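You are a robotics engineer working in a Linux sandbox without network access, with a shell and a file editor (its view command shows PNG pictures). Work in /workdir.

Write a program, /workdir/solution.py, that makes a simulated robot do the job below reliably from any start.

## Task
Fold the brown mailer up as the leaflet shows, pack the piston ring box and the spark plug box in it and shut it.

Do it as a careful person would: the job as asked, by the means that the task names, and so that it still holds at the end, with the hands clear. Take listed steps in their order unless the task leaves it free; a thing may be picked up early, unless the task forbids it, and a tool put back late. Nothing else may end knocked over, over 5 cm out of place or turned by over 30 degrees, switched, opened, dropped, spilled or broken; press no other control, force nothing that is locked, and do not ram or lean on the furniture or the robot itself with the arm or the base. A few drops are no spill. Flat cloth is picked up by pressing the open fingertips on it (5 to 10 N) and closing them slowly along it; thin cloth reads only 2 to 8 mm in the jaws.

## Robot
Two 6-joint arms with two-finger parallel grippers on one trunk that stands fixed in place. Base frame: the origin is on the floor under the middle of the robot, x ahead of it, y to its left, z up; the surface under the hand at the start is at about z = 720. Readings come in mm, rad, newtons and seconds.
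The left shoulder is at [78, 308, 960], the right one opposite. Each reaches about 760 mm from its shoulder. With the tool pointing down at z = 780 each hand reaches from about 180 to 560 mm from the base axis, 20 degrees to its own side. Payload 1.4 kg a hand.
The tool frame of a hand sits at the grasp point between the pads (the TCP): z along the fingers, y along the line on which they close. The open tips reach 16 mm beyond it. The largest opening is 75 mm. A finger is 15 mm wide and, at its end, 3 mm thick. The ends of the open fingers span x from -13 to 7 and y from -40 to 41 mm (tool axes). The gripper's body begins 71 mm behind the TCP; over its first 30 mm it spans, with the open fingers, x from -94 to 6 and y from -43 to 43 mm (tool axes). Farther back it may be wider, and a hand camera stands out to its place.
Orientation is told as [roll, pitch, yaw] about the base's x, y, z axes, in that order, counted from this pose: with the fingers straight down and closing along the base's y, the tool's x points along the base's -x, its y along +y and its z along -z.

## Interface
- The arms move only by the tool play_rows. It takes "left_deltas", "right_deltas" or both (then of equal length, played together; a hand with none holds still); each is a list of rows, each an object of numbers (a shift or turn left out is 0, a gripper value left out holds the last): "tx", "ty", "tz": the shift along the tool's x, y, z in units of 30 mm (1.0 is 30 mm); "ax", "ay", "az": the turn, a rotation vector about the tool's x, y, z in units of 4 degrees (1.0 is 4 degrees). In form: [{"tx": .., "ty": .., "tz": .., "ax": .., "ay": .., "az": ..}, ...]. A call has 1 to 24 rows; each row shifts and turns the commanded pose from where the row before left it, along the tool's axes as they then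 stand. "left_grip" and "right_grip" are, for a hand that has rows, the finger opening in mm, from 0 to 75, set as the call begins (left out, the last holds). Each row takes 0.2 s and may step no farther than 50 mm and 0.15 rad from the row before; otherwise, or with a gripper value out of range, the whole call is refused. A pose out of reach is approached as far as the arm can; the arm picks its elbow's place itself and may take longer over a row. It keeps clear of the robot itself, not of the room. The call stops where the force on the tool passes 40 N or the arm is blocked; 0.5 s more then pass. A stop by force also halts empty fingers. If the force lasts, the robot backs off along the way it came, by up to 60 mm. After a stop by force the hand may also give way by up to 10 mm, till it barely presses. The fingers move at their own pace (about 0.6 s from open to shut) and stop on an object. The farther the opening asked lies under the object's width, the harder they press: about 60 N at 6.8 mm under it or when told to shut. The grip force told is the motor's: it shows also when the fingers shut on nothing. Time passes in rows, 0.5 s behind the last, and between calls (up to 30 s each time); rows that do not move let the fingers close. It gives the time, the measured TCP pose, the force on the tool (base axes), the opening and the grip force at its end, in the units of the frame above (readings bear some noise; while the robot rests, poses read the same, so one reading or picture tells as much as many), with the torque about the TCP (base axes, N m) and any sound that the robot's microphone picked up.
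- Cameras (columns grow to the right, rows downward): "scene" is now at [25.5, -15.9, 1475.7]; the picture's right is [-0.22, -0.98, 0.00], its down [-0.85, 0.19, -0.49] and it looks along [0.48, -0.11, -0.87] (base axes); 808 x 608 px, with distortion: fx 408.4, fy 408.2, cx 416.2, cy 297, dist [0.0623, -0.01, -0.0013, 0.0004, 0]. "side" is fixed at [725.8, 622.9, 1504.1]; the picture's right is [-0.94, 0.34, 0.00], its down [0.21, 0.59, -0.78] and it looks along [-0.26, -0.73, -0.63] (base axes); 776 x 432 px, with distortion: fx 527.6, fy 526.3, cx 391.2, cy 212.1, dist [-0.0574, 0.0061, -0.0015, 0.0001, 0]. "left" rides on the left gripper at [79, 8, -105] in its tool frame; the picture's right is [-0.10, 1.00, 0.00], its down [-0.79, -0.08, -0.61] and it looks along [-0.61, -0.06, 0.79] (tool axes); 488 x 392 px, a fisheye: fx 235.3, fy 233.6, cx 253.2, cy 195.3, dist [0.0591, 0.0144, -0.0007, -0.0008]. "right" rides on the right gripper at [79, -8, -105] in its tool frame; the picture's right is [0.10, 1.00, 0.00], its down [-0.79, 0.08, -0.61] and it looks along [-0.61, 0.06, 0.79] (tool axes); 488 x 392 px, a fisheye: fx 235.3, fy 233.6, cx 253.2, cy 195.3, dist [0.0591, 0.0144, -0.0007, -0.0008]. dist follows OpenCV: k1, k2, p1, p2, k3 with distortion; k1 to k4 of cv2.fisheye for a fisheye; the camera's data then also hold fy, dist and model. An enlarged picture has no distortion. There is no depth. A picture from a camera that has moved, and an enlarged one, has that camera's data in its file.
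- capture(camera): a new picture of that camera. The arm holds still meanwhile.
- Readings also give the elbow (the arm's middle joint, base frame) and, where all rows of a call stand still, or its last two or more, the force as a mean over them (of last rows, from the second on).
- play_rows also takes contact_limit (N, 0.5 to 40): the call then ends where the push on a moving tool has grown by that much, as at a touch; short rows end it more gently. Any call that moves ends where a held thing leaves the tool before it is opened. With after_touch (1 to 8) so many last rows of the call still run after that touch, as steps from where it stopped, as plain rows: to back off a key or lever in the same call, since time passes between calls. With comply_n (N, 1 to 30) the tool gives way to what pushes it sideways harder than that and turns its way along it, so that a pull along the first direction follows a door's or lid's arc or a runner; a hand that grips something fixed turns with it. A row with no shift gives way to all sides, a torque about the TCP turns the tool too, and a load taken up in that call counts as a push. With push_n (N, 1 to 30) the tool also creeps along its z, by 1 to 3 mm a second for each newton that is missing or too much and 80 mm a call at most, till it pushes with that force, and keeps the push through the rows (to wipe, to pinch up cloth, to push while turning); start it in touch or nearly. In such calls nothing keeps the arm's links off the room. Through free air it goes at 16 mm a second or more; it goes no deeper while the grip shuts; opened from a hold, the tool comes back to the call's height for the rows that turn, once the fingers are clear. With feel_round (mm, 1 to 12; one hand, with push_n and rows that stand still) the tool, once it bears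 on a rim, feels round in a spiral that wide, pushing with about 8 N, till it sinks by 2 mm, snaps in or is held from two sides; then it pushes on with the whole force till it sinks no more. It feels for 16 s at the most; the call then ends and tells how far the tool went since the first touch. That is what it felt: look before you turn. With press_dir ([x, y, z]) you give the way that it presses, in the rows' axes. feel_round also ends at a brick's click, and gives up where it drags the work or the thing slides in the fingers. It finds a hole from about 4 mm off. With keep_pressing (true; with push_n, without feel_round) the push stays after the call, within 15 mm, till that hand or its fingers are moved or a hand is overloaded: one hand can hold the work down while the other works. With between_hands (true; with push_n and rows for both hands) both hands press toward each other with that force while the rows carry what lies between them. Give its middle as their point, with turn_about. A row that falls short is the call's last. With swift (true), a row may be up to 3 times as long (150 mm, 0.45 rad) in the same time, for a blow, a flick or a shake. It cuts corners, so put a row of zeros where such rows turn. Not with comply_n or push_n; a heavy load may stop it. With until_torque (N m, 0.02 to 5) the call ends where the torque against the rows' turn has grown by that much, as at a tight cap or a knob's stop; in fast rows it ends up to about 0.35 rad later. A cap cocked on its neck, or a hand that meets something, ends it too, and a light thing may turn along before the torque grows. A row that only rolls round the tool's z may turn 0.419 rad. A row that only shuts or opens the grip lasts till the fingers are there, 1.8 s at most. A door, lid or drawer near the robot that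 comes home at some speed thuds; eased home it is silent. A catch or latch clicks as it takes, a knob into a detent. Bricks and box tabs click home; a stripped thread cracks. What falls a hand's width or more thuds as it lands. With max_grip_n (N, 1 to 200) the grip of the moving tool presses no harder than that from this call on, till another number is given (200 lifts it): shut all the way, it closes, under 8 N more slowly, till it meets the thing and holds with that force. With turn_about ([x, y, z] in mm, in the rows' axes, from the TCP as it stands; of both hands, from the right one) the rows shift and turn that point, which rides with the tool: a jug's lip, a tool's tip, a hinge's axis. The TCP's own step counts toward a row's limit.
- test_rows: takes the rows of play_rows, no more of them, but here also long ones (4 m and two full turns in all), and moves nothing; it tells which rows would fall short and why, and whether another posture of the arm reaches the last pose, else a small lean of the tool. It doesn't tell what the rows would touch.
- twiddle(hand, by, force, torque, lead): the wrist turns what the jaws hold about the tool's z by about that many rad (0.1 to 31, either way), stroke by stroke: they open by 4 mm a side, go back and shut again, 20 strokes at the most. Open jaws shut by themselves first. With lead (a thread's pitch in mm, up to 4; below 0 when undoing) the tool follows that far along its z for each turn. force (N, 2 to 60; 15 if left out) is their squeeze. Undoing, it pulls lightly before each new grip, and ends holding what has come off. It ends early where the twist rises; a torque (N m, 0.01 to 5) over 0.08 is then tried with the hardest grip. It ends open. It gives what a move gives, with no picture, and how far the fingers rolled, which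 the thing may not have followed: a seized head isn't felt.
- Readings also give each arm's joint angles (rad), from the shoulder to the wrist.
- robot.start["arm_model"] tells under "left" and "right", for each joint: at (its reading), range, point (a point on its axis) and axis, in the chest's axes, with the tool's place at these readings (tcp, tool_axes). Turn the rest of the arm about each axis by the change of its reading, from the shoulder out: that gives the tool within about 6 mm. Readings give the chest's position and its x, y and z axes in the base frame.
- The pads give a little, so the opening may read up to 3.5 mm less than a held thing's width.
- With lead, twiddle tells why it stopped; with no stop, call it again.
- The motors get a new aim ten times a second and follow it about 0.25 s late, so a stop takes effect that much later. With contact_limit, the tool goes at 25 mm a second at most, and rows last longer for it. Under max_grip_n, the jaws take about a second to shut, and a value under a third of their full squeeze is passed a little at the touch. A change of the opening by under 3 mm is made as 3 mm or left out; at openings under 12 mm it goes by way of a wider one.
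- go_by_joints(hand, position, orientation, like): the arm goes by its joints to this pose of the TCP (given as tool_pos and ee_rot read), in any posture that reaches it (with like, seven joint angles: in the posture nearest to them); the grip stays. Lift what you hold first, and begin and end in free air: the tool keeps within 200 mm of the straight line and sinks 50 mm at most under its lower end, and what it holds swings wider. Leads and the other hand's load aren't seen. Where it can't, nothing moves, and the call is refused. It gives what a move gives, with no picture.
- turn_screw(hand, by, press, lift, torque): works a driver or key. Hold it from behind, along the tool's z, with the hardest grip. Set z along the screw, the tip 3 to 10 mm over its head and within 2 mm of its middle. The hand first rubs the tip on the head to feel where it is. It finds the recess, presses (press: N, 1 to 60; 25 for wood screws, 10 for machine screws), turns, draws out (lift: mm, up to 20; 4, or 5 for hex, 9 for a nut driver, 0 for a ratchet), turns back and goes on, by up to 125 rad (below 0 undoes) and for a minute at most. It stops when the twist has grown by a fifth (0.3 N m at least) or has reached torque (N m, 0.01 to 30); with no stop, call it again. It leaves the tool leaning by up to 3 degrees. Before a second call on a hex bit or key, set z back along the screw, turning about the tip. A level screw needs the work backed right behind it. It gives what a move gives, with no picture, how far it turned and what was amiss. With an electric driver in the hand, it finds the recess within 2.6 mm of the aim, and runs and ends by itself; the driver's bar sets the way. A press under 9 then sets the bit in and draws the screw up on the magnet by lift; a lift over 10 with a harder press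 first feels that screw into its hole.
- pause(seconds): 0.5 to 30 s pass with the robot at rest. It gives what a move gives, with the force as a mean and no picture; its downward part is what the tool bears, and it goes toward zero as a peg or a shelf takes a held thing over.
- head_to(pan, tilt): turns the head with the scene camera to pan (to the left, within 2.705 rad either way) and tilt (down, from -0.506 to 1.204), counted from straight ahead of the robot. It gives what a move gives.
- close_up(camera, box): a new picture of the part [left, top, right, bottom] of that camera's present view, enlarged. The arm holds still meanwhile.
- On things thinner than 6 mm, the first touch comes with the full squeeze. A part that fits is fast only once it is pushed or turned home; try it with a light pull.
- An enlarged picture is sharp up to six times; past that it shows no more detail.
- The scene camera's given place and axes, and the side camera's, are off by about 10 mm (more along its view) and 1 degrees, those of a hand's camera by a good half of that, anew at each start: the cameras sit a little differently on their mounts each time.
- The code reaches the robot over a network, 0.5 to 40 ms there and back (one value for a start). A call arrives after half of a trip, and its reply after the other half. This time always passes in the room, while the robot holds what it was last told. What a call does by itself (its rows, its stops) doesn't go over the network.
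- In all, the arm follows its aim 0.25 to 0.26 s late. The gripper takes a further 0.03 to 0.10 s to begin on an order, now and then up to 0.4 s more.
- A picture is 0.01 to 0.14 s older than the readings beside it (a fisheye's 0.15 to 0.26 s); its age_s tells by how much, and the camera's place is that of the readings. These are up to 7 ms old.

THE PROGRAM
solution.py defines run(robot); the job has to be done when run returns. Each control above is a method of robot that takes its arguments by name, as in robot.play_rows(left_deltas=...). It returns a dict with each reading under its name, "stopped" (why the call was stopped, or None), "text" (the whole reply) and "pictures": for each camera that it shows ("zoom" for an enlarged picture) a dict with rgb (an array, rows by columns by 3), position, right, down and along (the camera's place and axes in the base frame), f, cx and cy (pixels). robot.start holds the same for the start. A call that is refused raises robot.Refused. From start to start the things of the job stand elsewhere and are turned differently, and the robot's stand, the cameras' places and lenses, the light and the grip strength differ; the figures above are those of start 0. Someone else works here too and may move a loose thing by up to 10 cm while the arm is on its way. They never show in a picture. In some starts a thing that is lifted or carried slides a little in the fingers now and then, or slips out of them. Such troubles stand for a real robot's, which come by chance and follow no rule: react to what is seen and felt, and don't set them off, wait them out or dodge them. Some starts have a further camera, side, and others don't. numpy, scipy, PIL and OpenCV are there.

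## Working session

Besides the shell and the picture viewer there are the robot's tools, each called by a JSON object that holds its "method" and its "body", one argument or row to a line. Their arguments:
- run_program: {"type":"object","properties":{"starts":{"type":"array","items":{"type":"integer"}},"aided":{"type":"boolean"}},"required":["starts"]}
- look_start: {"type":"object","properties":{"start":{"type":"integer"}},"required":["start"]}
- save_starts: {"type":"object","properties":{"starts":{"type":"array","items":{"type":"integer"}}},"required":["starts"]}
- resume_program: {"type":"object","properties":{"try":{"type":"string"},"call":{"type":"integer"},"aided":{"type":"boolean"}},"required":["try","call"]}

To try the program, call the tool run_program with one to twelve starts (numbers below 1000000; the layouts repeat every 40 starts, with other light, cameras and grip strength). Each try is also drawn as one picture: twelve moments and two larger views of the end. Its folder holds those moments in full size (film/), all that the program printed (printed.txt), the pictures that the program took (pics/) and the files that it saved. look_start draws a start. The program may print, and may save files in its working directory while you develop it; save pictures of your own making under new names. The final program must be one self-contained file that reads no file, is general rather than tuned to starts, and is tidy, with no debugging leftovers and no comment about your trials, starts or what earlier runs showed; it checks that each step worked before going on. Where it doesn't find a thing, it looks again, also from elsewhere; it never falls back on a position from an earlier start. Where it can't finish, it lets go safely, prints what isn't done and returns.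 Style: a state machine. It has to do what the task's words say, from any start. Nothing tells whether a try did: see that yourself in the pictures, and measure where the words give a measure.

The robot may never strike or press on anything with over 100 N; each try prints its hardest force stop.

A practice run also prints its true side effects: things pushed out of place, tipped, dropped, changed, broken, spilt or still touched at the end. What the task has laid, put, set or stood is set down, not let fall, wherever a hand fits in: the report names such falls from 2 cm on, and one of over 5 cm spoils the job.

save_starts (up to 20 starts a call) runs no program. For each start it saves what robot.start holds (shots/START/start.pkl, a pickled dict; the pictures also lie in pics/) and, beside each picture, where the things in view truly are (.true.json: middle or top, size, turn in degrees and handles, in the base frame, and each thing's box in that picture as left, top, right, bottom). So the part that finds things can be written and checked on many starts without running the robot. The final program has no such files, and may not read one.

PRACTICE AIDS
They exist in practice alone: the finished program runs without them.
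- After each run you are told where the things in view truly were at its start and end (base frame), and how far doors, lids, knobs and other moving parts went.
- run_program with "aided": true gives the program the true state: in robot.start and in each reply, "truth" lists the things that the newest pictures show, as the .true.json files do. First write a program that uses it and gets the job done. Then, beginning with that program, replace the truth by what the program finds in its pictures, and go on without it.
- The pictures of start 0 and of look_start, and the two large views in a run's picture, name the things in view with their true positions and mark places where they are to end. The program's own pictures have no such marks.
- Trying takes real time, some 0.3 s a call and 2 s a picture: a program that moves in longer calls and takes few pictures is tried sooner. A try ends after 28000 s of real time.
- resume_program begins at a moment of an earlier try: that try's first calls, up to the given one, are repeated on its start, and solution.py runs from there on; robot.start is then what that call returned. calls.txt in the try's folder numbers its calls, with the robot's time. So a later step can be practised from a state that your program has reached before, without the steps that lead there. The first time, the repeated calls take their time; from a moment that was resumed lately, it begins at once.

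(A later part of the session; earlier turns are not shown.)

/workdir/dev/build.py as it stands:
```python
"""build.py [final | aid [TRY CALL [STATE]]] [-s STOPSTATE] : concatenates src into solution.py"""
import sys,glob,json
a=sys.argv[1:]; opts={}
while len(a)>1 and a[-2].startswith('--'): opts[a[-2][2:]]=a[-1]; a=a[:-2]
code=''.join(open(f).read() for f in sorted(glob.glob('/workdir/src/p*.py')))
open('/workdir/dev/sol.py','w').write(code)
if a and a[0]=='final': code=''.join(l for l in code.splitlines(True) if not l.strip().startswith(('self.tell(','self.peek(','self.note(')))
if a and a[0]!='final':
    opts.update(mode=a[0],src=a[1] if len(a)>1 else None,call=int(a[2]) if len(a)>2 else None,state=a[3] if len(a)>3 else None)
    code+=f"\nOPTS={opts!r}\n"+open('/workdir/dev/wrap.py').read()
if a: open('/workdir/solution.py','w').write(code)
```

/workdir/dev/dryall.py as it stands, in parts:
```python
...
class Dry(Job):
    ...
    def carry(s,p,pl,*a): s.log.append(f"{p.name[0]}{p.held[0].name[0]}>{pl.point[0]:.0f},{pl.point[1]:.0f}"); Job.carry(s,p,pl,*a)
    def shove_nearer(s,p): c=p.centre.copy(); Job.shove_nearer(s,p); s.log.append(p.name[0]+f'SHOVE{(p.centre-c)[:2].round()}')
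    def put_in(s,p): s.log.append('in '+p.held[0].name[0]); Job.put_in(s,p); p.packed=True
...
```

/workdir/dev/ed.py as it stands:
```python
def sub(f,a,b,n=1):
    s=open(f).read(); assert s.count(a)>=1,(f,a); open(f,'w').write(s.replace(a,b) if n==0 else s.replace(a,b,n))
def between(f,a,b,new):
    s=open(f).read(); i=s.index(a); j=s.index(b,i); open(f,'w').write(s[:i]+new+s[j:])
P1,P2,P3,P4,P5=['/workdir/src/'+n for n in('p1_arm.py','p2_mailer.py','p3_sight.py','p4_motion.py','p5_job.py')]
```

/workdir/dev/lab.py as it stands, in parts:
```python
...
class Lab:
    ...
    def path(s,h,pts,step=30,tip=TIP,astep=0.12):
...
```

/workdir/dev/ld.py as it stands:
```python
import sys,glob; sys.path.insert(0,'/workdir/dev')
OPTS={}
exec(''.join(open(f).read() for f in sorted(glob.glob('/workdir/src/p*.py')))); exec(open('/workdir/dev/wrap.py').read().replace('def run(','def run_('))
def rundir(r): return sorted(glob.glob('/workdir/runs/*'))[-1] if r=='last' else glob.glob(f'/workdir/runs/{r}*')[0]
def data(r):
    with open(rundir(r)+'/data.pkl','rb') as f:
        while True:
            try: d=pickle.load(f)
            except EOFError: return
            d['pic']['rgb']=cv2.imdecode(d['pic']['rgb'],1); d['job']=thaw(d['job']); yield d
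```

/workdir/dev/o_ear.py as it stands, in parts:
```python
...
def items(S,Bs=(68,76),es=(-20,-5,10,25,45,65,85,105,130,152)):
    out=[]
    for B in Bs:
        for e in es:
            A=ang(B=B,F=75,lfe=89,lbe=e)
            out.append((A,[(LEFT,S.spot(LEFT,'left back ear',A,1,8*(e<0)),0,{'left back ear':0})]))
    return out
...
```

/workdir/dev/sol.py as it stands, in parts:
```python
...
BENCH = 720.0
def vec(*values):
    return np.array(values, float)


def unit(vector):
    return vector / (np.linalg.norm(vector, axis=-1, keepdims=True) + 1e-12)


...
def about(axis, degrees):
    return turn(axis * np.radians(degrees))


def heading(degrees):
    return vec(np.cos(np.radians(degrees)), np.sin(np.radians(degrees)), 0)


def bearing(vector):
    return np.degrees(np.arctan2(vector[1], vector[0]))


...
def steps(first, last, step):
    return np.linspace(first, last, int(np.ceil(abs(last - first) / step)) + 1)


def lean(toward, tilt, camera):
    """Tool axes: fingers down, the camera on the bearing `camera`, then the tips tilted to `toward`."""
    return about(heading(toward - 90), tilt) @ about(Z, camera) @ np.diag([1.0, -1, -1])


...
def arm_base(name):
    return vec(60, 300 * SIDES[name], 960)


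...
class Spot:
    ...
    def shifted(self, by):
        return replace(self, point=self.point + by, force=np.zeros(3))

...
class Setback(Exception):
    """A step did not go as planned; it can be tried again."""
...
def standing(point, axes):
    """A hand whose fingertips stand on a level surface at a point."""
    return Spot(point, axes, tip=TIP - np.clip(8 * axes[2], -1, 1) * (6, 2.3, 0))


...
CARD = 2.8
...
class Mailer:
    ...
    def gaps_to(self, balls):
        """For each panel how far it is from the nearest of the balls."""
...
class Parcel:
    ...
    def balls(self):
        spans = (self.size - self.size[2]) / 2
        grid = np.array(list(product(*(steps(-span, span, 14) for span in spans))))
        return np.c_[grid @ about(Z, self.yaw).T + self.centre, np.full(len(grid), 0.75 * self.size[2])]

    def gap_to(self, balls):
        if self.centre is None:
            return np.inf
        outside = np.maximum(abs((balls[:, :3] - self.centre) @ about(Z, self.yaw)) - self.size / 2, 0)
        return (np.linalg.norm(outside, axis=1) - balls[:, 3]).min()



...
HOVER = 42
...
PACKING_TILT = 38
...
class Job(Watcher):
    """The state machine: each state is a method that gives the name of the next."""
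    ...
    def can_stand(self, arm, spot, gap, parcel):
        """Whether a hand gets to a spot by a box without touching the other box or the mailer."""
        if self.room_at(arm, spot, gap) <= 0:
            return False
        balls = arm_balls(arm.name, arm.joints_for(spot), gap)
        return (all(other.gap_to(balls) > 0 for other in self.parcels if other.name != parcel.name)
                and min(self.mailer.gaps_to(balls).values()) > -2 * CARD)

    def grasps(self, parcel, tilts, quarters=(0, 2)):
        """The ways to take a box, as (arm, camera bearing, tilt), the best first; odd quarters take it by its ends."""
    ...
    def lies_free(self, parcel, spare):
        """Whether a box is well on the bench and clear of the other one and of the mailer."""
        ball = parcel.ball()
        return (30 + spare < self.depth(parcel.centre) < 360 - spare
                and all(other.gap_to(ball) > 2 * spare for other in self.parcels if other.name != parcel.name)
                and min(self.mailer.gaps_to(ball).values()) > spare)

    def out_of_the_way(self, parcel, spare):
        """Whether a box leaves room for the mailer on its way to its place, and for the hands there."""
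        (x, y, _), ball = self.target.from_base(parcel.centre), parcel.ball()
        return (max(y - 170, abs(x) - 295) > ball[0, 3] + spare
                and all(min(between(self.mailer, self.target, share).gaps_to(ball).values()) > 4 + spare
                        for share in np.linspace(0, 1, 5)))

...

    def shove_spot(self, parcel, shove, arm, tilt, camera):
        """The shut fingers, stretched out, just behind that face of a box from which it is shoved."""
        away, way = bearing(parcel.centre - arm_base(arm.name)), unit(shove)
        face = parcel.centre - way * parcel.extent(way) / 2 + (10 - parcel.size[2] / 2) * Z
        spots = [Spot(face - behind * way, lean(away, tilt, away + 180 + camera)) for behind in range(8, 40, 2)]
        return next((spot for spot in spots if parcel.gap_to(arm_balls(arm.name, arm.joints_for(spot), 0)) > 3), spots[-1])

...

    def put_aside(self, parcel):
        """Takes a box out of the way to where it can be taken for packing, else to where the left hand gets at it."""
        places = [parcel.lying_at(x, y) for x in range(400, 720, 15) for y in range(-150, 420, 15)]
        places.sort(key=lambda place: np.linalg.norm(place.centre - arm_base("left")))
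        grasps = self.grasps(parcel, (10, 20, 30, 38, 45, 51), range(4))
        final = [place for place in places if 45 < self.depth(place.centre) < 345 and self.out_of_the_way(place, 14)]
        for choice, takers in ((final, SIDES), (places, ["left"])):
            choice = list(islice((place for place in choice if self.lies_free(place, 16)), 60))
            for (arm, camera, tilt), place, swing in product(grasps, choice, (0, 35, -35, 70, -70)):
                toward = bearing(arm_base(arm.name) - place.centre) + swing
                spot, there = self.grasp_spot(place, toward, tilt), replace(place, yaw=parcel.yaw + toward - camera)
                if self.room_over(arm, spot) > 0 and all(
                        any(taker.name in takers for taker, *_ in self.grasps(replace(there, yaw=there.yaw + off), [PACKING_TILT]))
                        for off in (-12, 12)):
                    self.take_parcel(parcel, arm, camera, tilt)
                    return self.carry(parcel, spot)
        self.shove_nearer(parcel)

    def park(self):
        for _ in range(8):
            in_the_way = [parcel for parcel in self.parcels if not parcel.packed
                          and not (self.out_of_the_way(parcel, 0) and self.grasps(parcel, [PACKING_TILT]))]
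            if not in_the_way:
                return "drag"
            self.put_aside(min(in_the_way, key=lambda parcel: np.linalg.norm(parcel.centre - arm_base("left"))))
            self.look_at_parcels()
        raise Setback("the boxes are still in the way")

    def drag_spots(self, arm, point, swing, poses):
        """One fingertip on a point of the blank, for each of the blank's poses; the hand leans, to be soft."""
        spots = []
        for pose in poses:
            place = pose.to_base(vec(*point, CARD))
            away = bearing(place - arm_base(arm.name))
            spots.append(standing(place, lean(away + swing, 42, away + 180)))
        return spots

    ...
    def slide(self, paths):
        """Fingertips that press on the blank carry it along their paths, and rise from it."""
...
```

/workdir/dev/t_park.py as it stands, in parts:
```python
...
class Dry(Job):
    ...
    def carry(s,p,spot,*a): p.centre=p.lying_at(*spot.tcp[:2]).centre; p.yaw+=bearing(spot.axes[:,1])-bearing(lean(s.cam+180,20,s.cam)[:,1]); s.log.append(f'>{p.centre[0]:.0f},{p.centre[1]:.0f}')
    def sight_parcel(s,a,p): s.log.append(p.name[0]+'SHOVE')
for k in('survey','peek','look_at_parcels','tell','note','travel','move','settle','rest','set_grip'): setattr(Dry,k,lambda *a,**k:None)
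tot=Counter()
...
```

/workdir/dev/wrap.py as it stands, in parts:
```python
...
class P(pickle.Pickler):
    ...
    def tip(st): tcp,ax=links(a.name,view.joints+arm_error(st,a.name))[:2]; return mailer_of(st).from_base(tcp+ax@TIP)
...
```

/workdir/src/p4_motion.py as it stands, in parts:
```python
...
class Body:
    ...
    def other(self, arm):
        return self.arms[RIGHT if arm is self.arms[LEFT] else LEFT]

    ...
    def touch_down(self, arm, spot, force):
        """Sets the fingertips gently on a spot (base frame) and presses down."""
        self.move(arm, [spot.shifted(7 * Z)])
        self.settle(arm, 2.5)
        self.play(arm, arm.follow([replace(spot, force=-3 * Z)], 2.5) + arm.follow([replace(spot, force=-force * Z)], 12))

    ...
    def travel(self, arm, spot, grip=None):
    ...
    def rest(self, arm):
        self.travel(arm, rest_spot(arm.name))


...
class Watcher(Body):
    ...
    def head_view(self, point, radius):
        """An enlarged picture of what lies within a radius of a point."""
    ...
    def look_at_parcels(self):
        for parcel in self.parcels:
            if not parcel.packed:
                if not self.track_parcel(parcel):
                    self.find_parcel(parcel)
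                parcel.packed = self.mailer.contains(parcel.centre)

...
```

```bash
cd /workdir; python3 - <<'EOF'
import sys; sys.path.insert(0,'dev')
from ed import *
between(P5,"    def shove_spot(self","    def put_aside(self",'''    def can_slide(self, parcel, shift):
        """Whether a box slides by so much to a free place without meeting the other one or the mailer."""
        swept = np.vstack([replace(parcel, centre=parcel.centre + share * shift).balls() for share in steps(0, 1, 0.15)])
        return (self.lies_free(replace(parcel, centre=parcel.centre + shift), 0)
                and all(other.gap_to(swept) > -5 for other in self.parcels if other.name != parcel.name)
                and min(self.mailer.gaps_to(swept - (0, 0, 8, 5)).values()) > -CARD)

    def top_spot(self, parcel, shift, arm, tilt, camera):
        """The shut fingers, stretched out, on a box's top; a little behind its middle, so that it cannot tip."""
        away = bearing(parcel.centre - arm_base(arm.name))
        return standing(parcel.centre + parcel.size[2] / 2 * Z - 3 * unit(shift), lean(away, tilt, away + 180 + camera))

    def slide_nearer(self, parcel):
        """A fingertip slides a box that no hand can take toward the left shoulder; says whether there was a way."""
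        shifts = [length * heading(way) for length in (50, 90, 130, 170) for way in range(0, 360, 20)]
        shifts.sort(key=lambda shift: np.linalg.norm(parcel.centre + shift - arm_base("left")))
        attitudes = ((30, 0), (40, 0), (48, 0), (58, 55), (58, -55), (62, 82), (62, -82))
        for shift, attitude, arm in product([shift for shift in shifts if self.can_slide(parcel, shift)], attitudes, self.arms.values()):
            spot = self.top_spot(parcel, shift, arm, *attitude)
            if all(self.can_stand(arm, spot.shifted(by), 0, parcel) for by in (0 * Z, HOVER * Z, shift / 2, shift)):
                self.travel(arm, spot.shifted(HOVER * Z), grip=0)
                self.sight_parcel(arm, parcel)
                spot = self.top_spot(parcel, shift, arm, *attitude)
                self.touch_down(arm, spot, 6)
                self.slide({arm: [spot.shifted(share * shift) for share in np.linspace(0, 1, 21)]})
                parcel.centre = parcel.centre + shift
                self.rest(arm)
                return True
        return False

''')
sub(P5,'''else to where the left hand gets at it."""
''','''else to where the left hand gets at it.

        Says whether there was a way.
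        """
''')
sub(P5,"""                    return self.carry(parcel, spot)
        self.shove_nearer(parcel)
""","""                    self.carry(parcel, spot)
                    return True
        return False
""")
between(P5,"    def park(self):","    def drag_spots",'''    def park(self):
        for _ in range(8):
            loose = sorted((parcel for parcel in self.parcels if not parcel.packed),
                           key=lambda parcel: np.linalg.norm(parcel.centre - arm_base("left")))
            in_the_way = [parcel for parcel in loose
                          if not (self.out_of_the_way(parcel, 0) and self.grasps(parcel, [PACKING_TILT]))]
            if not in_the_way:
                return "drag"
            if not any(way(parcel) for parcels in (in_the_way, loose)
                       for way, parcel in product((self.put_aside, self.slide_nearer), parcels)):
                raise Setback(f"the {in_the_way[0].name} is out of reach")
            self.look_at_parcels()
        raise Setback("the boxes are still in the way")

''')
sub('dev/t_park.py',"'set_grip')","'set_grip','touch_down')")
sub('dev/t_park.py',"    def sight_parcel(s,a,p): s.log.append(p.name[0]+'SHOVE')","    def sight_parcel(s,a,p): s.log.append(p.name[0]+'SLIDE')\n    def slide(s,P): (a,q),=P.items(); s.log.append(f'{a.name[0]}>{q[-1].point[:2].round()}')")
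sub('dev/dryall.py',"    def shove_nearer(s,p): c=p.centre.copy(); Job.shove_nearer(s,p); s.log.append(p.name[0]+f'SHOVE{(p.centre-c)[:2].round()}')","    def slide_nearer(s,p): c=p.centre.copy(); r=Job.slide_nearer(s,p); s.log.append(p.name[0]+f'SLIDE{(p.centre-c)[:2].round()}'); return r")
EOF
cd dev; export OMP_NUM_THREADS=1; time (timeout 550 python3 t_park.py 4 0 3 16 -v > /tmp/a.txt & timeout 550 python3 t_park.py 4 0 23 26 27 -v > /tmp/b.txt; wait); cat /tmp/a.txt /tmp/b.txt
```

```text
3/0 p [697.  -2.] d240 gap 69 other [560.  61.] sl >637,210 pSLIDE l>[569. 106.] pl >637,121 | ok 3s
3/1 s [646.  79.] d146 gap 81 other [723. -55.] pSLIDE r>[679. -39.] pr >502,73 pl >637,210 | ok 3s
3/2 p [743.  31.] d248 gap 100 other [560.  61.] sl >637,210 sl >637,210 sl >637,210 sl >637,210 sl >637,210 sl >637,210 sl >637,210 sl >637,210 | the boxes are still in the way 16s
3/3 s [603. 104.] d98 gap 128 other [723. -55.] sl >637,210 pSLIDE r>[595.  52.] pl >637,121 | ok 3s
16/0 p [508.  89.] d157 gap 101 other [677.  36.] pl >637,300 sSLIDE l>[520.  93.] sl >637,195 | ok 3s
16/1 s [619. -30.] d319 gap 158 other [495. 162.] pl >637,300 sl >637,196 | ok 2s
16/2 p [551. 202.] d107 gap 135 other [677.  36.] pl >637,300 sSLIDE l>[520.  93.] sl >637,195 | ok 3s
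16/3 s [727.  26.] d356 gap 188 other [495. 162.] pl >637,300 sSLIDE l>[570.  83.] sl >637,195 | ok 3s
Counter({('ok', 'far'): 7, ('the boxes are still in the way', 'far'): 1})
23/0 p [389. 195.] d48 gap 13 other [374. 113.] pl >578,390 sl >637,285 pl >578,390 pl >578,390 pl >578,390 pl >578,390 pl >578,390 pl >578,390 | the boxes are still in the way 7s
23/1 s [350.  78.] d102 gap 71 other [449. 199.] sl >578,390 pl >637,300 | ok 2s
23/2 p [404. 203.] d53 gap 20 other [374. 113.] pl >578,390 sl >637,285 | ok 2s
23/3 s [357. 164.] d47 gap 26 other [449. 199.] sl >578,390 pl >637,300 | ok 2s
26/0 p [634. -94.] d264 gap 103 other [506.  18.] sl >637,211 pr >427,-2 pl >637,121 | ok 3s
26/1 s [574. -53.] d192 gap 70 other [ 662. -171.] sr >427,-2 sl >637,210 pr >427,-2 pl >637,121 | ok 5s
26/2 p [ 710. -134.] d346 gap 188 other [506.  18.] sl >637,211 pSLIDE r>[582. -26.] pl >637,121 | ok 3s
26/3 s [534.  56.] d88 gap 178 other [ 662. -171.] sl >637,210 pr >427,-2 pl >637,121 | ok 3s
27/0 p [454. 237.] d60 gap 101 other [317. 111.] sl >593,390 pl >637,300 | ok 2s
27/1 s [303.  72.] d75 gap 65 other [425. 147.] sl >593,390 pl >637,300 | ok 2s
27/2 p [385. 170.] d61 gap 10 other [317. 111.] sl >593,390 pl >637,300 | ok 2s
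27/3 s [362. 109.] d89 gap 11 other [425. 147.] sl >593,390 pl >637,300 | ok 2s
Counter({('ok', 'far'): 7, ('ok', 'near'): 4, ('the boxes are still in the way', 'near'): 1})
real	0m37.676s
user	1m11.735s
sys	0m0.096s
```

```bash
cd /workdir; python3 - <<'EOF'
import sys; sys.path.insert(0,'dev')
from ed import *
between(P5,"    def top_spot(self","    def slide_nearer",'''    def top_spot(self, parcel, shift, arm, tilt, camera):
        """The shut fingers, stretched out, on the near part of a box's top, but not so near its rim that it tips."""
        axes, away, span = about(Z, parcel.yaw), parcel.centre - arm_base(arm.name), np.maximum(parcel.size / 2 - 13, 0)
        near = parcel.centre - axes @ np.clip(away @ axes, -span, span) - 3 * unit(shift)
        return standing(vec(*near[:2], BENCH + parcel.size[2]), lean(bearing(away), tilt, bearing(away) + 180 + camera))

''')
sub(P5,"""        shifts.sort(key=lambda shift: np.linalg.norm(parcel.centre + shift - arm_base("left")))
""","""        shifts = sorted((shift for shift in shifts if self.can_slide(parcel, shift)),
                        key=lambda shift: np.linalg.norm(parcel.centre + shift - arm_base("left")))
""")
sub(P5,"product([shift for shift in shifts if self.can_slide(parcel, shift)], attitudes,","product(shifts, attitudes,")
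sub(P5,"for off in (-12, 12)):","for off in (-12, 0, 12)):")
between(P5,"    def park(self):","    def drag_spots",'''    def park(self):
        for _ in range(8):
            in_the_way = [parcel for parcel in self.parcels if not parcel.packed
                          and not (self.out_of_the_way(parcel, 0) and self.grasps(parcel, [PACKING_TILT]))]
            if not in_the_way:
                return "drag"
            in_the_way.sort(key=lambda parcel: np.linalg.norm(parcel.centre - arm_base("left")))
            if not any(way(parcel) for way in (self.put_aside, self.slide_nearer) for parcel in in_the_way):
                raise Setback(f"the {in_the_way[0].name} is out of reach")
            self.look_at_parcels()
        raise Setback("the boxes are still in the way")

''')
EOF
cd dev; export OMP_NUM_THREADS=1; time (timeout 570 python3 t_park.py 10 0 $(seq 0 14) > /tmp/a.txt & timeout 570 python3 t_park.py 10 0 $(seq 15 29) > /tmp/b.txt; wait); cat /tmp/a.txt /tmp/b.txt
```

```text
Counter({('ok', 'far'): 106, ('ok', 'near'): 44})
Counter({('ok', 'far'): 104, ('ok', 'near'): 46})
real	6m0.070s
user	11m26.812s
sys	0m0.432s
```

```bash
cd /workdir; cat > dev/exp.py <<'EOF'
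def put_aside(s,p,orig=Job.put_aside):
    if not getattr(p,'slid',0): return False
    return orig(s,p)
Job.put_aside=put_aside
def slide_nearer(s,p,orig=Job.slide_nearer):
    c,y=p.centre.copy(),p.yaw; r=orig(s,p); p.slid=1; e=p.centre.copy(); s.head_view(p.centre,200); T=s.robot.fresh.get(p.name,{})
    print('SLID',p.name,r,c[:2].round(),round(y),'->',e[:2].round(),'way',round(bearing(e-c)),'true',T.get('centre'),T.get('yaw'),T.get('tilt')); return r
Job.slide_nearer=slide_nearer
EOF
python3 dev/build.py aid --stop drag --patience 2
```

```text
(no output)
```

{"method": "run_program", "body": {
  "starts": [42,3,16,49],
  "aided": true
}}

```text
start 42: the program ran to its end; ended at 286 s after 185 calls; force stops 0; side effects: none; picture: runs/089_start42/film.png
truly, at the start (base frame, mm): brown mailer middle [426.0, -179.0, 721.0], turned -89.0 degrees; piston ring box middle [416.0, 168.0, 728.0], turned -63.0 degrees; brown mailer inside top [430.0, -179.0, 723.0], turned -89.0 degrees; spark plug box middle [618.0, 41.0, 730.0], turned -83.0 degrees; brown mailer front wall middle [347.0, -180.0, 721.0], turned to 0.0 degrees (shut 90.0, open 0.0); brown mailer right front ear middle [349.0, -284.0, 721.0], turned to -0.0 degrees (shut 90.0, open 0.0); brown mailer right outer wall middle [428.0, -294.0, 721.0], turned to -0.0 degrees (shut 90.0, open 0.0); brown mailer right wall top middle [428.0, -327.0, 721.0], turned to -0.0 degrees (shut 90.0, open 0.0); brown mailer back wall middle [506.0, -177.0, 721.0], turned to -0.0 degrees (shut 90.0, open 0.0); brown mailer right back ear middle [506.0, -282.0, 721.0], turned to 0.0 degrees (shut 90.0, open 0.0); brown mailer left front ear middle [346.0, -75.0, 721.0], turned to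 -0.0 degrees (shut 90.0, open 0.0); brown mailer right inner wall middle [429.0, -359.0, 721.0], turned to -0.0 degrees (shut 90.0, open 0.0); brown mailer left outer wall middle [425.0, -63.0, 721.0], turned to -0.0 degrees (shut 90.0, open 0.0); brown mailer left back ear middle [503.0, -73.0, 721.0], turned to 0.0 degrees (shut 90.0, open 0.0); brown mailer left wall top middle [424.0, -30.0, 721.0], turned to -0.0 degrees (shut 90.0, open 0.0); brown mailer lid middle [585.0, -176.0, 721.0], turned to -0.0 degrees (shut 90.0, open 0.0)
truly, at the end (base frame, mm): brown mailer middle [426.0, -179.0, 721.0], turned -89.0 degrees; piston ring box middle [384.0, 373.0, 728.0], turned 13.0 degrees; brown mailer inside top [430.0, -179.0, 723.0], turned -89.0 degrees; spark plug box middle [660.0, -46.0, 730.0], turned -82.0 degrees; brown mailer right front ear middle [349.0, -284.0, 721.0], turned to -0.0 degrees (shut 90.0, open 0.0); brown mailer right inner wall middle [429.0, -359.0, 721.0], turned to -0.0 degrees (shut 90.0, open 0.0); brown mailer right wall top middle [428.0, -327.0, 721.0], turned to -0.0 degrees (shut 90.0, open 0.0); brown mailer right outer wall middle [428.0, -294.0, 721.0], turned to -0.0 degrees (shut 90.0, open 0.0); brown mailer front wall middle [347.0, -180.0, 721.0], turned to 0.0 degrees (shut 90.0, open 0.0); brown mailer right back ear middle [506.0, -282.0, 721.0], turned to 0.0 degrees (shut 90.0, open 0.0); brown mailer back wall middle [506.0, -177.0, 721.0], turned to -0.0 degrees (shut 90.0, open 0.0); brown mailer right lid wing middle [586.0, -272.0, 721.0], turned to 0.0 degrees (shut 90.0, open 0.0); brown mailer left front ear middle [346.0, -75.0, 721.0], turned to -0.0 degrees (shut 90.0, open 0.0); brown mailer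 left outer wall middle [425.0, -63.0, 721.0], turned to -0.0 degrees (shut 90.0, open 0.0); brown mailer lid middle [585.0, -176.0, 721.0], turned to -0.0 degrees (shut 90.0, open 0.0); spark plug middle [627.0, -627.0, 728.0], turned -40.0 degrees
truly, parts that move: brown mailer front wall turns from 90 (shut) to 0 (open) degrees: 0 at the start, 0 to 0 on the way, 0 at the end; brown mailer right front ear turns from 90 (shut) to 0 (open) degrees: -0 at the start, -0 to -0 on the way, -0 at the end; brown mailer right outer wall turns from 90 (shut) to 0 (open) degrees: -0 at the start, -0 to -0 on the way, -0 at the end; brown mailer right wall top turns from 90 (shut) to 0 (open) degrees: -0 at the start, -0 to -0 on the way, -0 at the end; brown mailer back wall turns from 90 (shut) to 0 (open) degrees: -0 at the start, -0 to -0 on the way, -0 at the end; brown mailer right back ear turns from 90 (shut) to 0 (open) degrees: 0 at the start, 0 to 0 on the way, 0 at the end; brown mailer left front ear turns from 90 (shut) to 0 (open) degrees: -0 at the start, -0 to -0 on the way, -0 at the end; brown mailer right inner wall turns from 90 (shut) to 0 (open) degrees: -0 at the start, -0 to -0 on the way, -0 at the end
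 the arm would meet the robot's body; short by 6.0 mm and 0.0 rad)
[30] Setback in park: left hand out of reach, approached as far as the arm can: row 21 (row 21: the arm would meet the robot's body; short by 6.0 mm and 0.0 rad)
== [30] recover 02:55:35 t=48 cpu=14
[38] LOOK 0.97 box 426,-179,0 -89 t0 | 
== [42] park 02:55:47 t=58 cpu=16
[44] sight r 0.00 corr [0. 0. 0.]
   [44] parcel from hand 1.27 [-7.  11.8  2. ] -1.0
SLID piston ring box True [340. 274.] -61 -> [342. 335.] way 88 true [335.0, 275.0, 728.0] -62.0 0
   [57] parcel from hand 1.31 [0.5 1.3 0. ] 0.0
   [60] gripped l goal [-451.4  -83.1    6.1] miss [-0.2 -0.6  1. ] F [0.7 0.3 3.5] gap 54.2 14.3
   [64] down l goal [-554.1  -20.3    6.1] miss [-0.5  5.3  0.8] F [ 0.4 -2.1  4.8] gap 54.2 14.1
[72] sight l 0.82 corr [1.3 5.4 7.5]
   [72] parcel from hand 0.24 [  6.7 -14.1  10.7] 16.66666666666667
[72] Setback in park: the spark plug box is not where it was
== [72] recover 02:56:36 t=113 cpu=21
[79] LOOK 0.97 box 426,-179,0 -89 t0 | 
== [83] park 02:56:48 t=124 cpu=23
[85] sight r 0.83 corr [0.7 7.6 7.8]
   [85] parcel from hand 1.24 [ 0.5  0.1 -1.3] 0.0
SLID spark plug box True [665. -46.] -81 -> [535.  64.] way 140 true [659.0, -46.0, 730.0] -82.0 0
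   [97] parcel from hand 1.24 [ 3.2  1.8 -2. ] 0.0
SLID spark plug box True [664. -48.] -81 -> [536.  64.] way 139 true [659.0, -46.0, 730.0] -82.0 0
   [109] parcel from hand 1.23 [ 3.6  2.3 -2. ] 0.0
SLID spark plug box True [663. -48.] -81 -> [537.  63.] way 139 true [659.0, -46.0, 730.0] -82.0 0
   [121] parcel from hand 1.23 [ 3.1  2.3 -2. ] 0.0
SLID spark plug box True [663. -49.] -81 -> [536.  63.] way 139 true [659.0, -46.0, 730.0] -82.0 0
   [135] parcel from hand 1.24 [ 3.2  2.9 -2. ] 0.0
SLID spark plug box True [663. -49.] -81 -> [536.  63.] way 139 true [660.0, -46.0, 730.0] -82.0 0
   [147] parcel from hand 1.24 [ 3.2  2.4 -2. ] 0.0
SLID spark plug box True [663. -49.] -81 -> [536.  63.] way 139 true [660.0, -46.0, 730.0] -82.0 0
   [159] parcel from hand 1.24 [ 3.8  2.4 -2. ] 1.0
SLID spark plug box True [663. -49.] -82 -> [536.  62.] way 139 true [660.0, -46.0, 730.0] -82.0 0
   [171] parcel from hand 1.24 [ 3.8  2.9 -2. ] 0.0
SLID spark plug box True [663. -50.] -81 -> [536.  62.] way 138 true [660.0, -46.0, 730.0] -82.0 0
[181] Setback in park: the boxes are still in the way
Not done: back wall, front wall, left ears, right ears, right side, left side, pack, tuck flap, first wing, second wing, shut
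END 185 park 02:59:13 cpu=44

start 3: the program ran to its end; ended at 524 s after 309 calls; force stops 1, the hardest at 40 N; side effects: none; picture: runs/089_start3/film.png
truly, at the start (base frame, mm): brown mailer middle [435.0, -150.0, 721.0], turned -140.0 degrees; piston ring box middle [723.0, -55.0, 728.0], turned 37.0 degrees; brown mailer inside top [438.0, -154.0, 723.0], turned -140.0 degrees; spark plug box middle [560.0, 61.0, 730.0], turned -41.0 degrees; brown mailer right wall top middle [321.0, -245.0, 721.0], turned to -0.0 degrees (shut 90.0, open 0.0); brown mailer right outer wall middle [346.0, -224.0, 721.0], turned to -0.0 degrees (shut 90.0, open 0.0); brown mailer right inner wall middle [297.0, -266.0, 721.0], turned to -0.0 degrees (shut 90.0, open 0.0); brown mailer right back ear middle [405.0, -278.0, 721.0], turned to 0.0 degrees (shut 90.0, open 0.0); brown mailer right front ear middle [305.0, -157.0, 721.0], turned to -0.0 degrees (shut 90.0, open 0.0); brown mailer right lid wing middle [463.0, -334.0, 721.0], turned to 0.0 degrees (shut 90.0, open 0.0); brown mailer back wall middle [487.0, -212.0, 721.0], turned to -0.0 degrees (shut 90.0, open 0.0); brown mailer front wall middle [384.0, -89.0, 721.0], turned to 0.0 degrees (shut 90.0, open 0.0); brown mailer lid middle [537.0, -272.0, 721.0], turned to -0.0 degrees (shut 90.0, open 0.0); lapping stick middle [491.0, -440.0, 729.0], turned -127.0 degrees; brown mailer left back ear middle [566.0, -144.0, 721.0], turned to 0.0 degrees (shut 90.0, open 0.0); brown mailer left outer wall middle [524.0, -77.0, 721.0], turned to -0.0 degrees (shut 90.0, open 0.0)
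truly, at the end (base frame, mm): brown mailer middle [435.0, -150.0, 721.0], turned -140.0 degrees; piston ring box middle [723.0, -55.0, 728.0], turned 37.0 degrees; brown mailer inside top [438.0, -154.0, 723.0], turned -140.0 degrees; spark plug box middle [642.0, 219.0, 730.0], turned -8.0 degrees; brown mailer right inner wall middle [297.0, -266.0, 721.0], turned to -0.0 degrees (shut 90.0, open 0.0); spark plug middle [248.0, -569.0, 728.0], turned -85.0 degrees; brown mailer right wall top middle [321.0, -245.0, 721.0], turned to -0.0 degrees (shut 90.0, open 0.0); brown mailer right back ear middle [405.0, -278.0, 721.0], turned to 0.0 degrees (shut 90.0, open 0.0); wire brush middle [403.0, -544.0, 740.0], turned -60.0 degrees; brown mailer right lid wing middle [463.0, -334.0, 721.0], turned to 0.0 degrees (shut 90.0, open 0.0); lapping stick middle [491.0, -440.0, 729.0], turned -127.0 degrees; brown mailer right outer wall middle [346.0, -224.0, 721.0], turned to -0.0 degrees (shut 90.0, open 0.0); brown mailer right front ear middle [305.0, -157.0, 721.0], turned to -0.0 degrees (shut 90.0, open 0.0); brown mailer back wall middle [487.0, -212.0, 721.0], turned to -0.0 degrees (shut 90.0, open 0.0); brown mailer lid middle [537.0, -272.0, 721.0], turned to -0.0 degrees (shut 90.0, open 0.0); brown mailer tuck flap middle [584.0, -330.0, 721.0], turned to -0.0 degrees (shut 90.0, open 0.0)
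truly, parts that move: brown mailer right wall top turns from 90 (shut) to 0 (open) degrees: -0 at the start, -0 to -0 on the way, -0 at the end; brown mailer right outer wall turns from 90 (shut) to 0 (open) degrees: -0 at the start, -0 to -0 on the way, -0 at the end; brown mailer right inner wall turns from 90 (shut) to 0 (open) degrees: -0 at the start, -0 to -0 on the way, -0 at the end; brown mailer right back ear turns from 90 (shut) to 0 (open) degrees: 0 at the start, 0 to 0 on the way, 0 at the end; brown mailer right front ear turns from 90 (shut) to 0 (open) degrees: -0 at the start, -0 to -0 on the way, -0 at the end; brown mailer right lid wing turns from 90 (shut) to 0 (open) degrees: 0 at the start, 0 to 0 on the way, 0 at the end; brown mailer back wall turns from 90 (shut) to 0 (open) degrees: -0 at the start, -0 to -0 on the way, -0 at the end; brown mailer front wall turns from 90 (shut) to 0 (open) degrees: 0 at the start, 0 to 0 on the way, 0 at the end
iston ring box True [715. -62.] 37 -> [630.  85.] way 120 true [723.0, -55.0, 728.0] 37.0 0
[160] sight r 0.47 corr [-4.5  0.4  8.3]
   [160] parcel from hand 1.18 [  0.3  -0.6 -12.7] 1.0
SLID piston ring box True [715. -62.] 37 -> [630.  85.] way 120 true [723.0, -55.0, 728.0] 37.0 0
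[172] sight r 0.47 corr [-4.8  0.4  8.8]
   [172] parcel from hand 1.09 [ -1.3  -1.9 -12. ] 0.0
SLID piston ring box True [715. -62.] 37 -> [628.  84.] way 121 true [723.0, -55.0, 728.0] 37.0 0
[187] sight r 0.44 corr [-4.3  0.1  8. ]
   [187] parcel from hand 1.19 [  0.3  -1.2 -12. ] 0.0
SLID piston ring box True [715. -62.] 37 -> [630.  85.] way 120 true [723.0, -55.0, 728.0] 37.0 0
[201] sight r 0.50 corr [-4.4 -0.   8.1]
   [201] parcel from hand 1.19 [ 4.3  1.  -4. ] 0.0
SLID piston ring box True [715. -62.] 37 -> [634.  87.] way 119 true [723.0, -55.0, 728.0] 37.0 0
   [214] parcel from hand 1.2 [ 4.7  1.8 -4. ] 0.0
SLID piston ring box True [714. -62.] 37 -> [634.  87.] way 118 true [723.0, -55.0, 728.0] 37.0 0
   [228] parcel from hand 1.21 [ 5.4  2.4 -4. ] 0.0
SLID piston ring box True [714. -63.] 37 -> [634.  87.] way 118 true [723.0, -55.0, 728.0] 37.0 0
[240] Setback in park: the boxes are still in the way
== [240] recover 03:00:57 t=404 cpu=62
[245] LOOK 0.96 box 435,-150,0 -140 t0 | 
== [247] park 03:01:03 t=410 cpu=63
   [249] parcel from hand 1.22 [ 5.2  2.5 -4. ] 0.0
SLID piston ring box True [714. -63.] 37 -> [634.  87.] way 118 true [723.0, -55.0, 728.0] 37.0 0
   [261] parcel from hand 1.22 [ 4.6  1.9 -4. ] 0.0
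SLID piston ring box True [714. -63.] 37 -> [634.  86.] way 118 true [723.0, -55.0, 728.0] 37.0 0
   [273] parcel from hand 1.21 [ 4.5  1.9 -4. ] 0.0
SLID piston ring box True [714. -63.] 37 -> [634.  86.] way 118 true [723.0, -55.0, 728.0] 37.0 0
   [285] parcel from hand 1.21 [ 3.8  1.4 -3.3] 0.0
SLID piston ring box True [714. -63.] 37 -> [633.  86.] way 119 true [723.0, -55.0, 728.0] 37.0 0
   [297] parcel from hand 1.2 [ 5.4  2.4 -4. ] 0.0
   [301] STOP stopped in row 4 (right hand): the force on the tool passed its limit at 40 N (the readings are from after the stop); the commanded pose is now the measured one
[301] Setback in park: stopped in row 4 (right hand): the force on the tool passed its limit at 40 N (the readings are from after the stop); the commanded pose is now the measured one
Not done: back wall, front wall, left ears, right ears, right side, left side, pack, tuck flap, first wing, second wing, shut
END 309 park 03:02:39 cpu=78

start 16: the program ran to its end; ended at 126 s after 77 calls; force stops 0; side effects: none; picture: runs/089_start16/film.png
truly, at the start (base frame, mm): brown mailer middle [329.0, -86.0, 721.0], turned -112.0 degrees; piston ring box middle [495.0, 162.0, 728.0], turned 86.0 degrees; brown mailer inside top [332.0, -88.0, 723.0], turned -112.0 degrees; spark plug box middle [677.0, 36.0, 730.0], turned 4.0 degrees; brown mailer back wall middle [403.0, -116.0, 721.0], turned to -0.0 degrees (shut 90.0, open 0.0); brown mailer right back ear middle [363.0, -212.0, 721.0], turned to 0.0 degrees (shut 90.0, open 0.0); brown mailer right outer wall middle [286.0, -194.0, 721.0], turned to -0.0 degrees (shut 90.0, open 0.0); brown mailer lid middle [476.0, -145.0, 721.0], turned to -0.0 degrees (shut 90.0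, open 0.0); brown mailer right lid wing middle [440.0, -234.0, 721.0], turned to 0.0 degrees (shut 90.0, open 0.0); brown mailer right wall top middle [274.0, -224.0, 721.0], turned to -0.0 degrees (shut 90.0, open 0.0); brown mailer front wall middle [254.0, -57.0, 721.0], turned to 0.0 degrees (shut 90.0, open 0.0); brown mailer left back ear middle [440.0, -18.0, 721.0], turned to 0.0 degrees (shut 90.0, open 0.0); brown mailer right front ear middle [217.0, -154.0, 721.0], turned to -0.0 degrees (shut 90.0, open 0.0); brown mailer right inner wall middle [262.0, -254.0, 721.0], turned to -0.0 degrees (shut 90.0, open 0.0); brown mailer left outer wall middle [371.0, 21.0, 721.0], turned to -0.0 degrees (shut 90.0, open 0.0); brown mailer left lid wing middle [511.0, -56.0, 721.0], turned to 0.0 degrees (shut 90.0, open 0.0)
truly, at the end (base frame, mm): brown mailer middle [329.0, -86.0, 721.0], turned -112.0 degrees; piston ring box middle [642.0, 298.0, 728.0], turned 179.0 degrees; brown mailer inside top [332.0, -88.0, 723.0], turned -112.0 degrees; spark plug box middle [641.0, 192.0, 730.0], turned -13.0 degrees; wire brush middle [297.0, -509.0, 740.0], turned -60.0 degrees; lapping stick middle [385.0, -405.0, 729.0], turned -127.0 degrees; brown mailer right inner wall middle [262.0, -254.0, 721.0], turned to -0.0 degrees (shut 90.0, open 0.0); spark plug middle [142.0, -533.0, 728.0], turned -85.0 degrees; piston middle [453.0, -566.0, 743.0], turned -105.0 degrees; brown mailer right wall top middle [274.0, -224.0, 721.0], turned to -0.0 degrees (shut 90.0, open 0.0); brown mailer right back ear middle [363.0, -212.0, 721.0], turned to 0.0 degrees (shut 90.0, open 0.0); brown mailer right outer wall middle [286.0, -194.0, 721.0], turned to -0.0 degrees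 (shut 90.0, open 0.0); brown mailer right lid wing middle [440.0, -234.0, 721.0], turned to 0.0 degrees (shut 90.0, open 0.0); head nut middle [228.0, -688.0, 729.0], turned -135.0 degrees; steel rinsing cup middle [396.0, -693.0, 758.0], turned -135.0 degrees; brown mailer right front ear middle [217.0, -154.0, 721.0], turned to -0.0 degrees (shut 90.0, open 0.0)
truly, parts that move: brown mailer back wall turns from 90 (shut) to 0 (open) degrees: -0 at the start, -0 to -0 on the way, -0 at the end; brown mailer right back ear turns from 90 (shut) to 0 (open) degrees: 0 at the start, 0 to 0 on the way, 0 at the end; brown mailer right outer wall turns from 90 (shut) to 0 (open) degrees: -0 at the start, -0 to -0 on the way, -0 at the end; brown mailer lid turns from 90 (shut) to 0 (open) degrees: -0 at the start, -0 to -0 on the way, -0 at the end; brown mailer right lid wing turns from 90 (shut) to 0 (open) degrees: 0 at the start, 0 to 0 on the way, 0 at the end; brown mailer right wall top turns from 90 (shut) to 0 (open) degrees: -0 at the start, -0 to -0 on the way, -0 at the end; brown mailer front wall turns from 90 (shut) to 0 (open) degrees: 0 at the start, 0 to 0 on the way, 0 at the end; brown mailer left back ear turns from 90 (shut) to 0 (open) degrees: 0 at the start, 0 to 0 on the way, 0 at the end
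== [0] find 02:54:37 t=0 cpu=1
[5] LOOK 0.93 box 329,-86,0 -112 t0 | 
[6] LOOK 0.96 box 329,-86,0 -112 t0 | 
[8] LOOK 0.96 box 329,-86,0 -112 t0 | 
[9] sight l 0.82 corr [-11.8  -5.4   0.5]
[11] LOOK 0.96 box 329,-86,0 -112 t0 | 
[15] LOOK 0.96 box 329,-86,0 -112 t0 | 
[18] LOOK 0.96 box 329,-86,0 -112 t0 | 
edge -44.5 151 target [400.  10. 720.] [(array([488., 165., 728.]), 88), (array([673.,  40., 730.]), 4)]
== [25] park 02:55:26 t=36 cpu=13
   [27] parcel from hand 1.21 [ 1.3 -0.6 -1.3] 0.0
SLID piston ring box True [488. 165.] 88 -> [443. 181.] way 160 true [449.0, 181.0, 728.0] 84.0 0
   [37] parcel from hand 1.25 [-0.1 -0.2 -0.7] 1.0
   [42] gripped l goal [-287.3   14.4    6.3] miss [-0.5  0.4  1.2] F [ 0.4 -1.9  1. ] gap 54.1 12.7
   [46] down l goal [-473.8  159.7    7. ] miss [-1.8  6.8  4.8] F [ 1.2 -3.3  2.7] gap 54.1 12.5
   [54] parcel from hand 1.14 [ 2.  -1.2 -4.7] 0.0
SLID spark plug box True [673.  40.] 4 -> [515.  97.] way 160 true [522.0, 96.0, 730.0] 3.0 0
   [64] parcel from hand 1.37 [ 0.6  0.  -1.3] 0.0
   [67] gripped l goal [-243.6  118.     5.7] miss [-0.6  0.5 -0.9] F [ 0.3 -1.3  1.9] gap 23.4 12.9
   [71] down l goal [-374.5  199.4    7. ] miss [-1.7  7.   4.9] F [-0.1 -2.8  5.2] gap 23.4 12.4
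== [77] stop before drag 02:56:44 t=126 cpu=21
END 77 drag 02:56:44 cpu=21

start 49: the program ran to its end; ended at 156 s after 100 calls; force stops 0; side effects: none; picture: runs/089_start49/film.png
truly, at the start (base frame, mm): brown mailer middle [330.0, -179.0, 721.0], turned -109.0 degrees; piston ring box middle [538.0, 17.0, 728.0], turned 175.0 degrees; brown mailer inside top [334.0, -180.0, 723.0], turned -109.0 degrees; spark plug box middle [621.0, -60.0, 730.0], turned 143.0 degrees; brown mailer right outer wall middle [292.0, -288.0, 721.0], turned to -0.0 degrees (shut 90.0, open 0.0); brown mailer right wall top middle [281.0, -319.0, 721.0], turned to -0.0 degrees (shut 90.0, open 0.0); brown mailer right front ear middle [221.0, -251.0, 721.0], turned to -0.0 degrees (shut 90.0, open 0.0); brown mailer right back ear middle [369.0, -303.0, 721.0], turned to 0.0 degrees (shut 90.0, open 0.0); brown mailer right inner wall middle [270.0, -349.0, 721.0], turned to -0.0 degrees (shut 90.0, open 0.0); brown mailer front wall middle [255.0, -152.0, 721.0], turned to 0.0 degrees (shut 90.0, open 0.0); brown mailer back wall middle [405.0, -205.0, 721.0], turned to -0.0 degrees (shut 90.0, open 0.0); brown mailer right lid wing middle [448.0, -322.0, 721.0], turned to 0.0 degrees (shut 90.0, open 0.0); brown mailer lid middle [479.0, -231.0, 721.0], turned to -0.0 degrees (shut 90.0, open 0.0); brown mailer left outer wall middle [368.0, -70.0, 721.0], turned to -0.0 degrees (shut 90.0, open 0.0); brown mailer left front ear middle [290.0, -54.0, 721.0], turned to -0.0 degrees (shut 90.0, open 0.0); brown mailer left back ear middle [438.0, -106.0, 721.0], turned to 0.0 degrees (shut 90.0, open 0.0)
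truly, at the end (base frame, mm): brown mailer middle [330.0, -179.0, 721.0], turned -109.0 degrees; piston ring box middle [639.0, 284.0, 728.0], turned 177.0 degrees; brown mailer inside top [334.0, -180.0, 723.0], turned -109.0 degrees; spark plug box middle [636.0, 183.0, 730.0], turned 167.0 degrees; brown mailer right inner wall middle [270.0, -349.0, 721.0], turned to -0.0 degrees (shut 90.0, open 0.0); lapping stick middle [385.0, -476.0, 729.0], turned -127.0 degrees; brown mailer right wall top middle [281.0, -319.0, 721.0], turned to -0.0 degrees (shut 90.0, open 0.0); brown mailer right outer wall middle [292.0, -288.0, 721.0], turned to -0.0 degrees (shut 90.0, open 0.0); brown mailer right back ear middle [369.0, -303.0, 721.0], turned to 0.0 degrees (shut 90.0, open 0.0); wire brush middle [297.0, -580.0, 740.0], turned -60.0 degrees; brown mailer right lid wing middle [448.0, -322.0, 721.0], turned to 0.0 degrees (shut 90.0, open 0.0); brown mailer right front ear middle [221.0, -251.0, 721.0], turned to -0.0 degrees (shut 90.0, open 0.0); spark plug middle [142.0, -604.0, 728.0], turned -85.0 degrees; brown mailer back wall middle [405.0, -205.0, 721.0], turned to -0.0 degrees (shut 90.0, open 0.0); piston middle [453.0, -636.0, 743.0], turned -105.0 degrees; brown mailer lid middle [479.0, -231.0, 721.0], turned to -0.0 degrees (shut 90.0, open 0.0)
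truly, parts that move: brown mailer right outer wall turns from 90 (shut) to 0 (open) degrees: -0 at the start, -0 to -0 on the way, -0 at the end; brown mailer right wall top turns from 90 (shut) to 0 (open) degrees: -0 at the start, -0 to -0 on the way, -0 at the end; brown mailer right front ear turns from 90 (shut) to 0 (open) degrees: -0 at the start, -0 to -0 on the way, -0 at the end; brown mailer right back ear turns from 90 (shut) to 0 (open) degrees: 0 at the start, 0 to 0 on the way, 0 at the end; brown mailer right inner wall turns from 90 (shut) to 0 (open) degrees: -0 at the start, -0 to -0 on the way, -0 at the end; brown mailer front wall turns from 90 (shut) to 0 (open) degrees: 0 at the start, 0 to 0 on the way, 0 at the end; brown mailer back wall turns from 90 (shut) to 0 (open) degrees: -0 at the start, -0 to -0 on the way, -0 at the end; brown mailer right lid wing turns from 90 (shut) to 0 (open) degrees: 0 at the start, 0 to 0 on the way, 0 at the end
== [0] find 02:54:36 t=0 cpu=1
[5] LOOK 0.93 box 330,-179,0 -109 t0 | 
[6] LOOK 0.96 box 330,-179,0 -109 t0 | 
[8] LOOK 0.96 box 330,-179,0 -109 t0 | 
[9] sight l 0.89 corr [ -0.1 -13.5   0.8]
[11] LOOK 0.96 box 330,-179,0 -109 t0 | 
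[15] LOOK 0.96 box 330,-179,0 -109 t0 | 
[18] LOOK 0.96 box 330,-179,0 -109 t0 | 
edge -45.0 200 target [405. -25. 720.] [(array([539.,  19., 728.]), -5), (array([623., -58., 730.]), -36)]
== [25] park 02:55:22 t=35 cpu=13
   [27] parcel from hand 1.2 [ 1.2 -0.9 -0.7] 0.0
SLID piston ring box True [539.  19.] -5 -> [441. 101.] way 140 true [443.0, 100.0, 728.0] 175.0 0
   [40] parcel from hand 1.31 [-0.5  0.5  0. ] 1.0
   [43] gripped l goal [-301.3   19.5    7. ] miss [-1.   1.4  1.4] F [ 0.3 -0.5  1.9] gap 54.4 10.4
   [47] down l goal [-540.  146.    7.] miss [-1.5  7.2  7.6] F [0.  0.5 2.4] gap 54.4 11.0
[55] sight r 0.00 corr [0. 0. 0.]
   [55] parcel from hand 1.26 [ -2.6  -0.7 -10.7] -1.0
SLID spark plug box True [622. -58.] -36 -> [489.  50.] way 141 true [494.0, 54.0, 730.0] 144.0 0
   [68] parcel from hand 1.57 [ 0.3 -0.1 -0.7] -1.0
   [73] gripped l goal [-272.    82.8    6.3] miss [-1.   0.5 -0.9] F [-0.2 -0.6  1.8] gap 23.4 14.3
   [74] STOP stopped in row 3 (left hand): the held thing left the tool; the commanded pose is now the measured one
[74] Setback in park: stopped in row 3 (left hand): the held thing left the tool; the commanded pose is now the measured one
== [74] recover 02:56:32 t=118 cpu=20
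[83] LOOK 0.96 box 330,-179,0 -109 t0 | 
== [85] park 02:56:42 t=129 cpu=21
   [87] parcel from hand 1.57 [ 0.1 -0.5 -0.7] -1.0
   [90] gripped l goal [-271.2   77.7    6.3] miss [-0.1  0.5 -0.9] F [-0.3 -0.4  2. ] gap 23.4 12.3
   [94] down l goal [-440.   180.5    7. ] miss [0.8 6.9 4. ] F [ 0.6 -2.7  3.4] gap 23.4 11.8
== [100] stop before drag 02:57:04 t=156 cpu=23
END 100 drag 02:57:04 cpu=23
```

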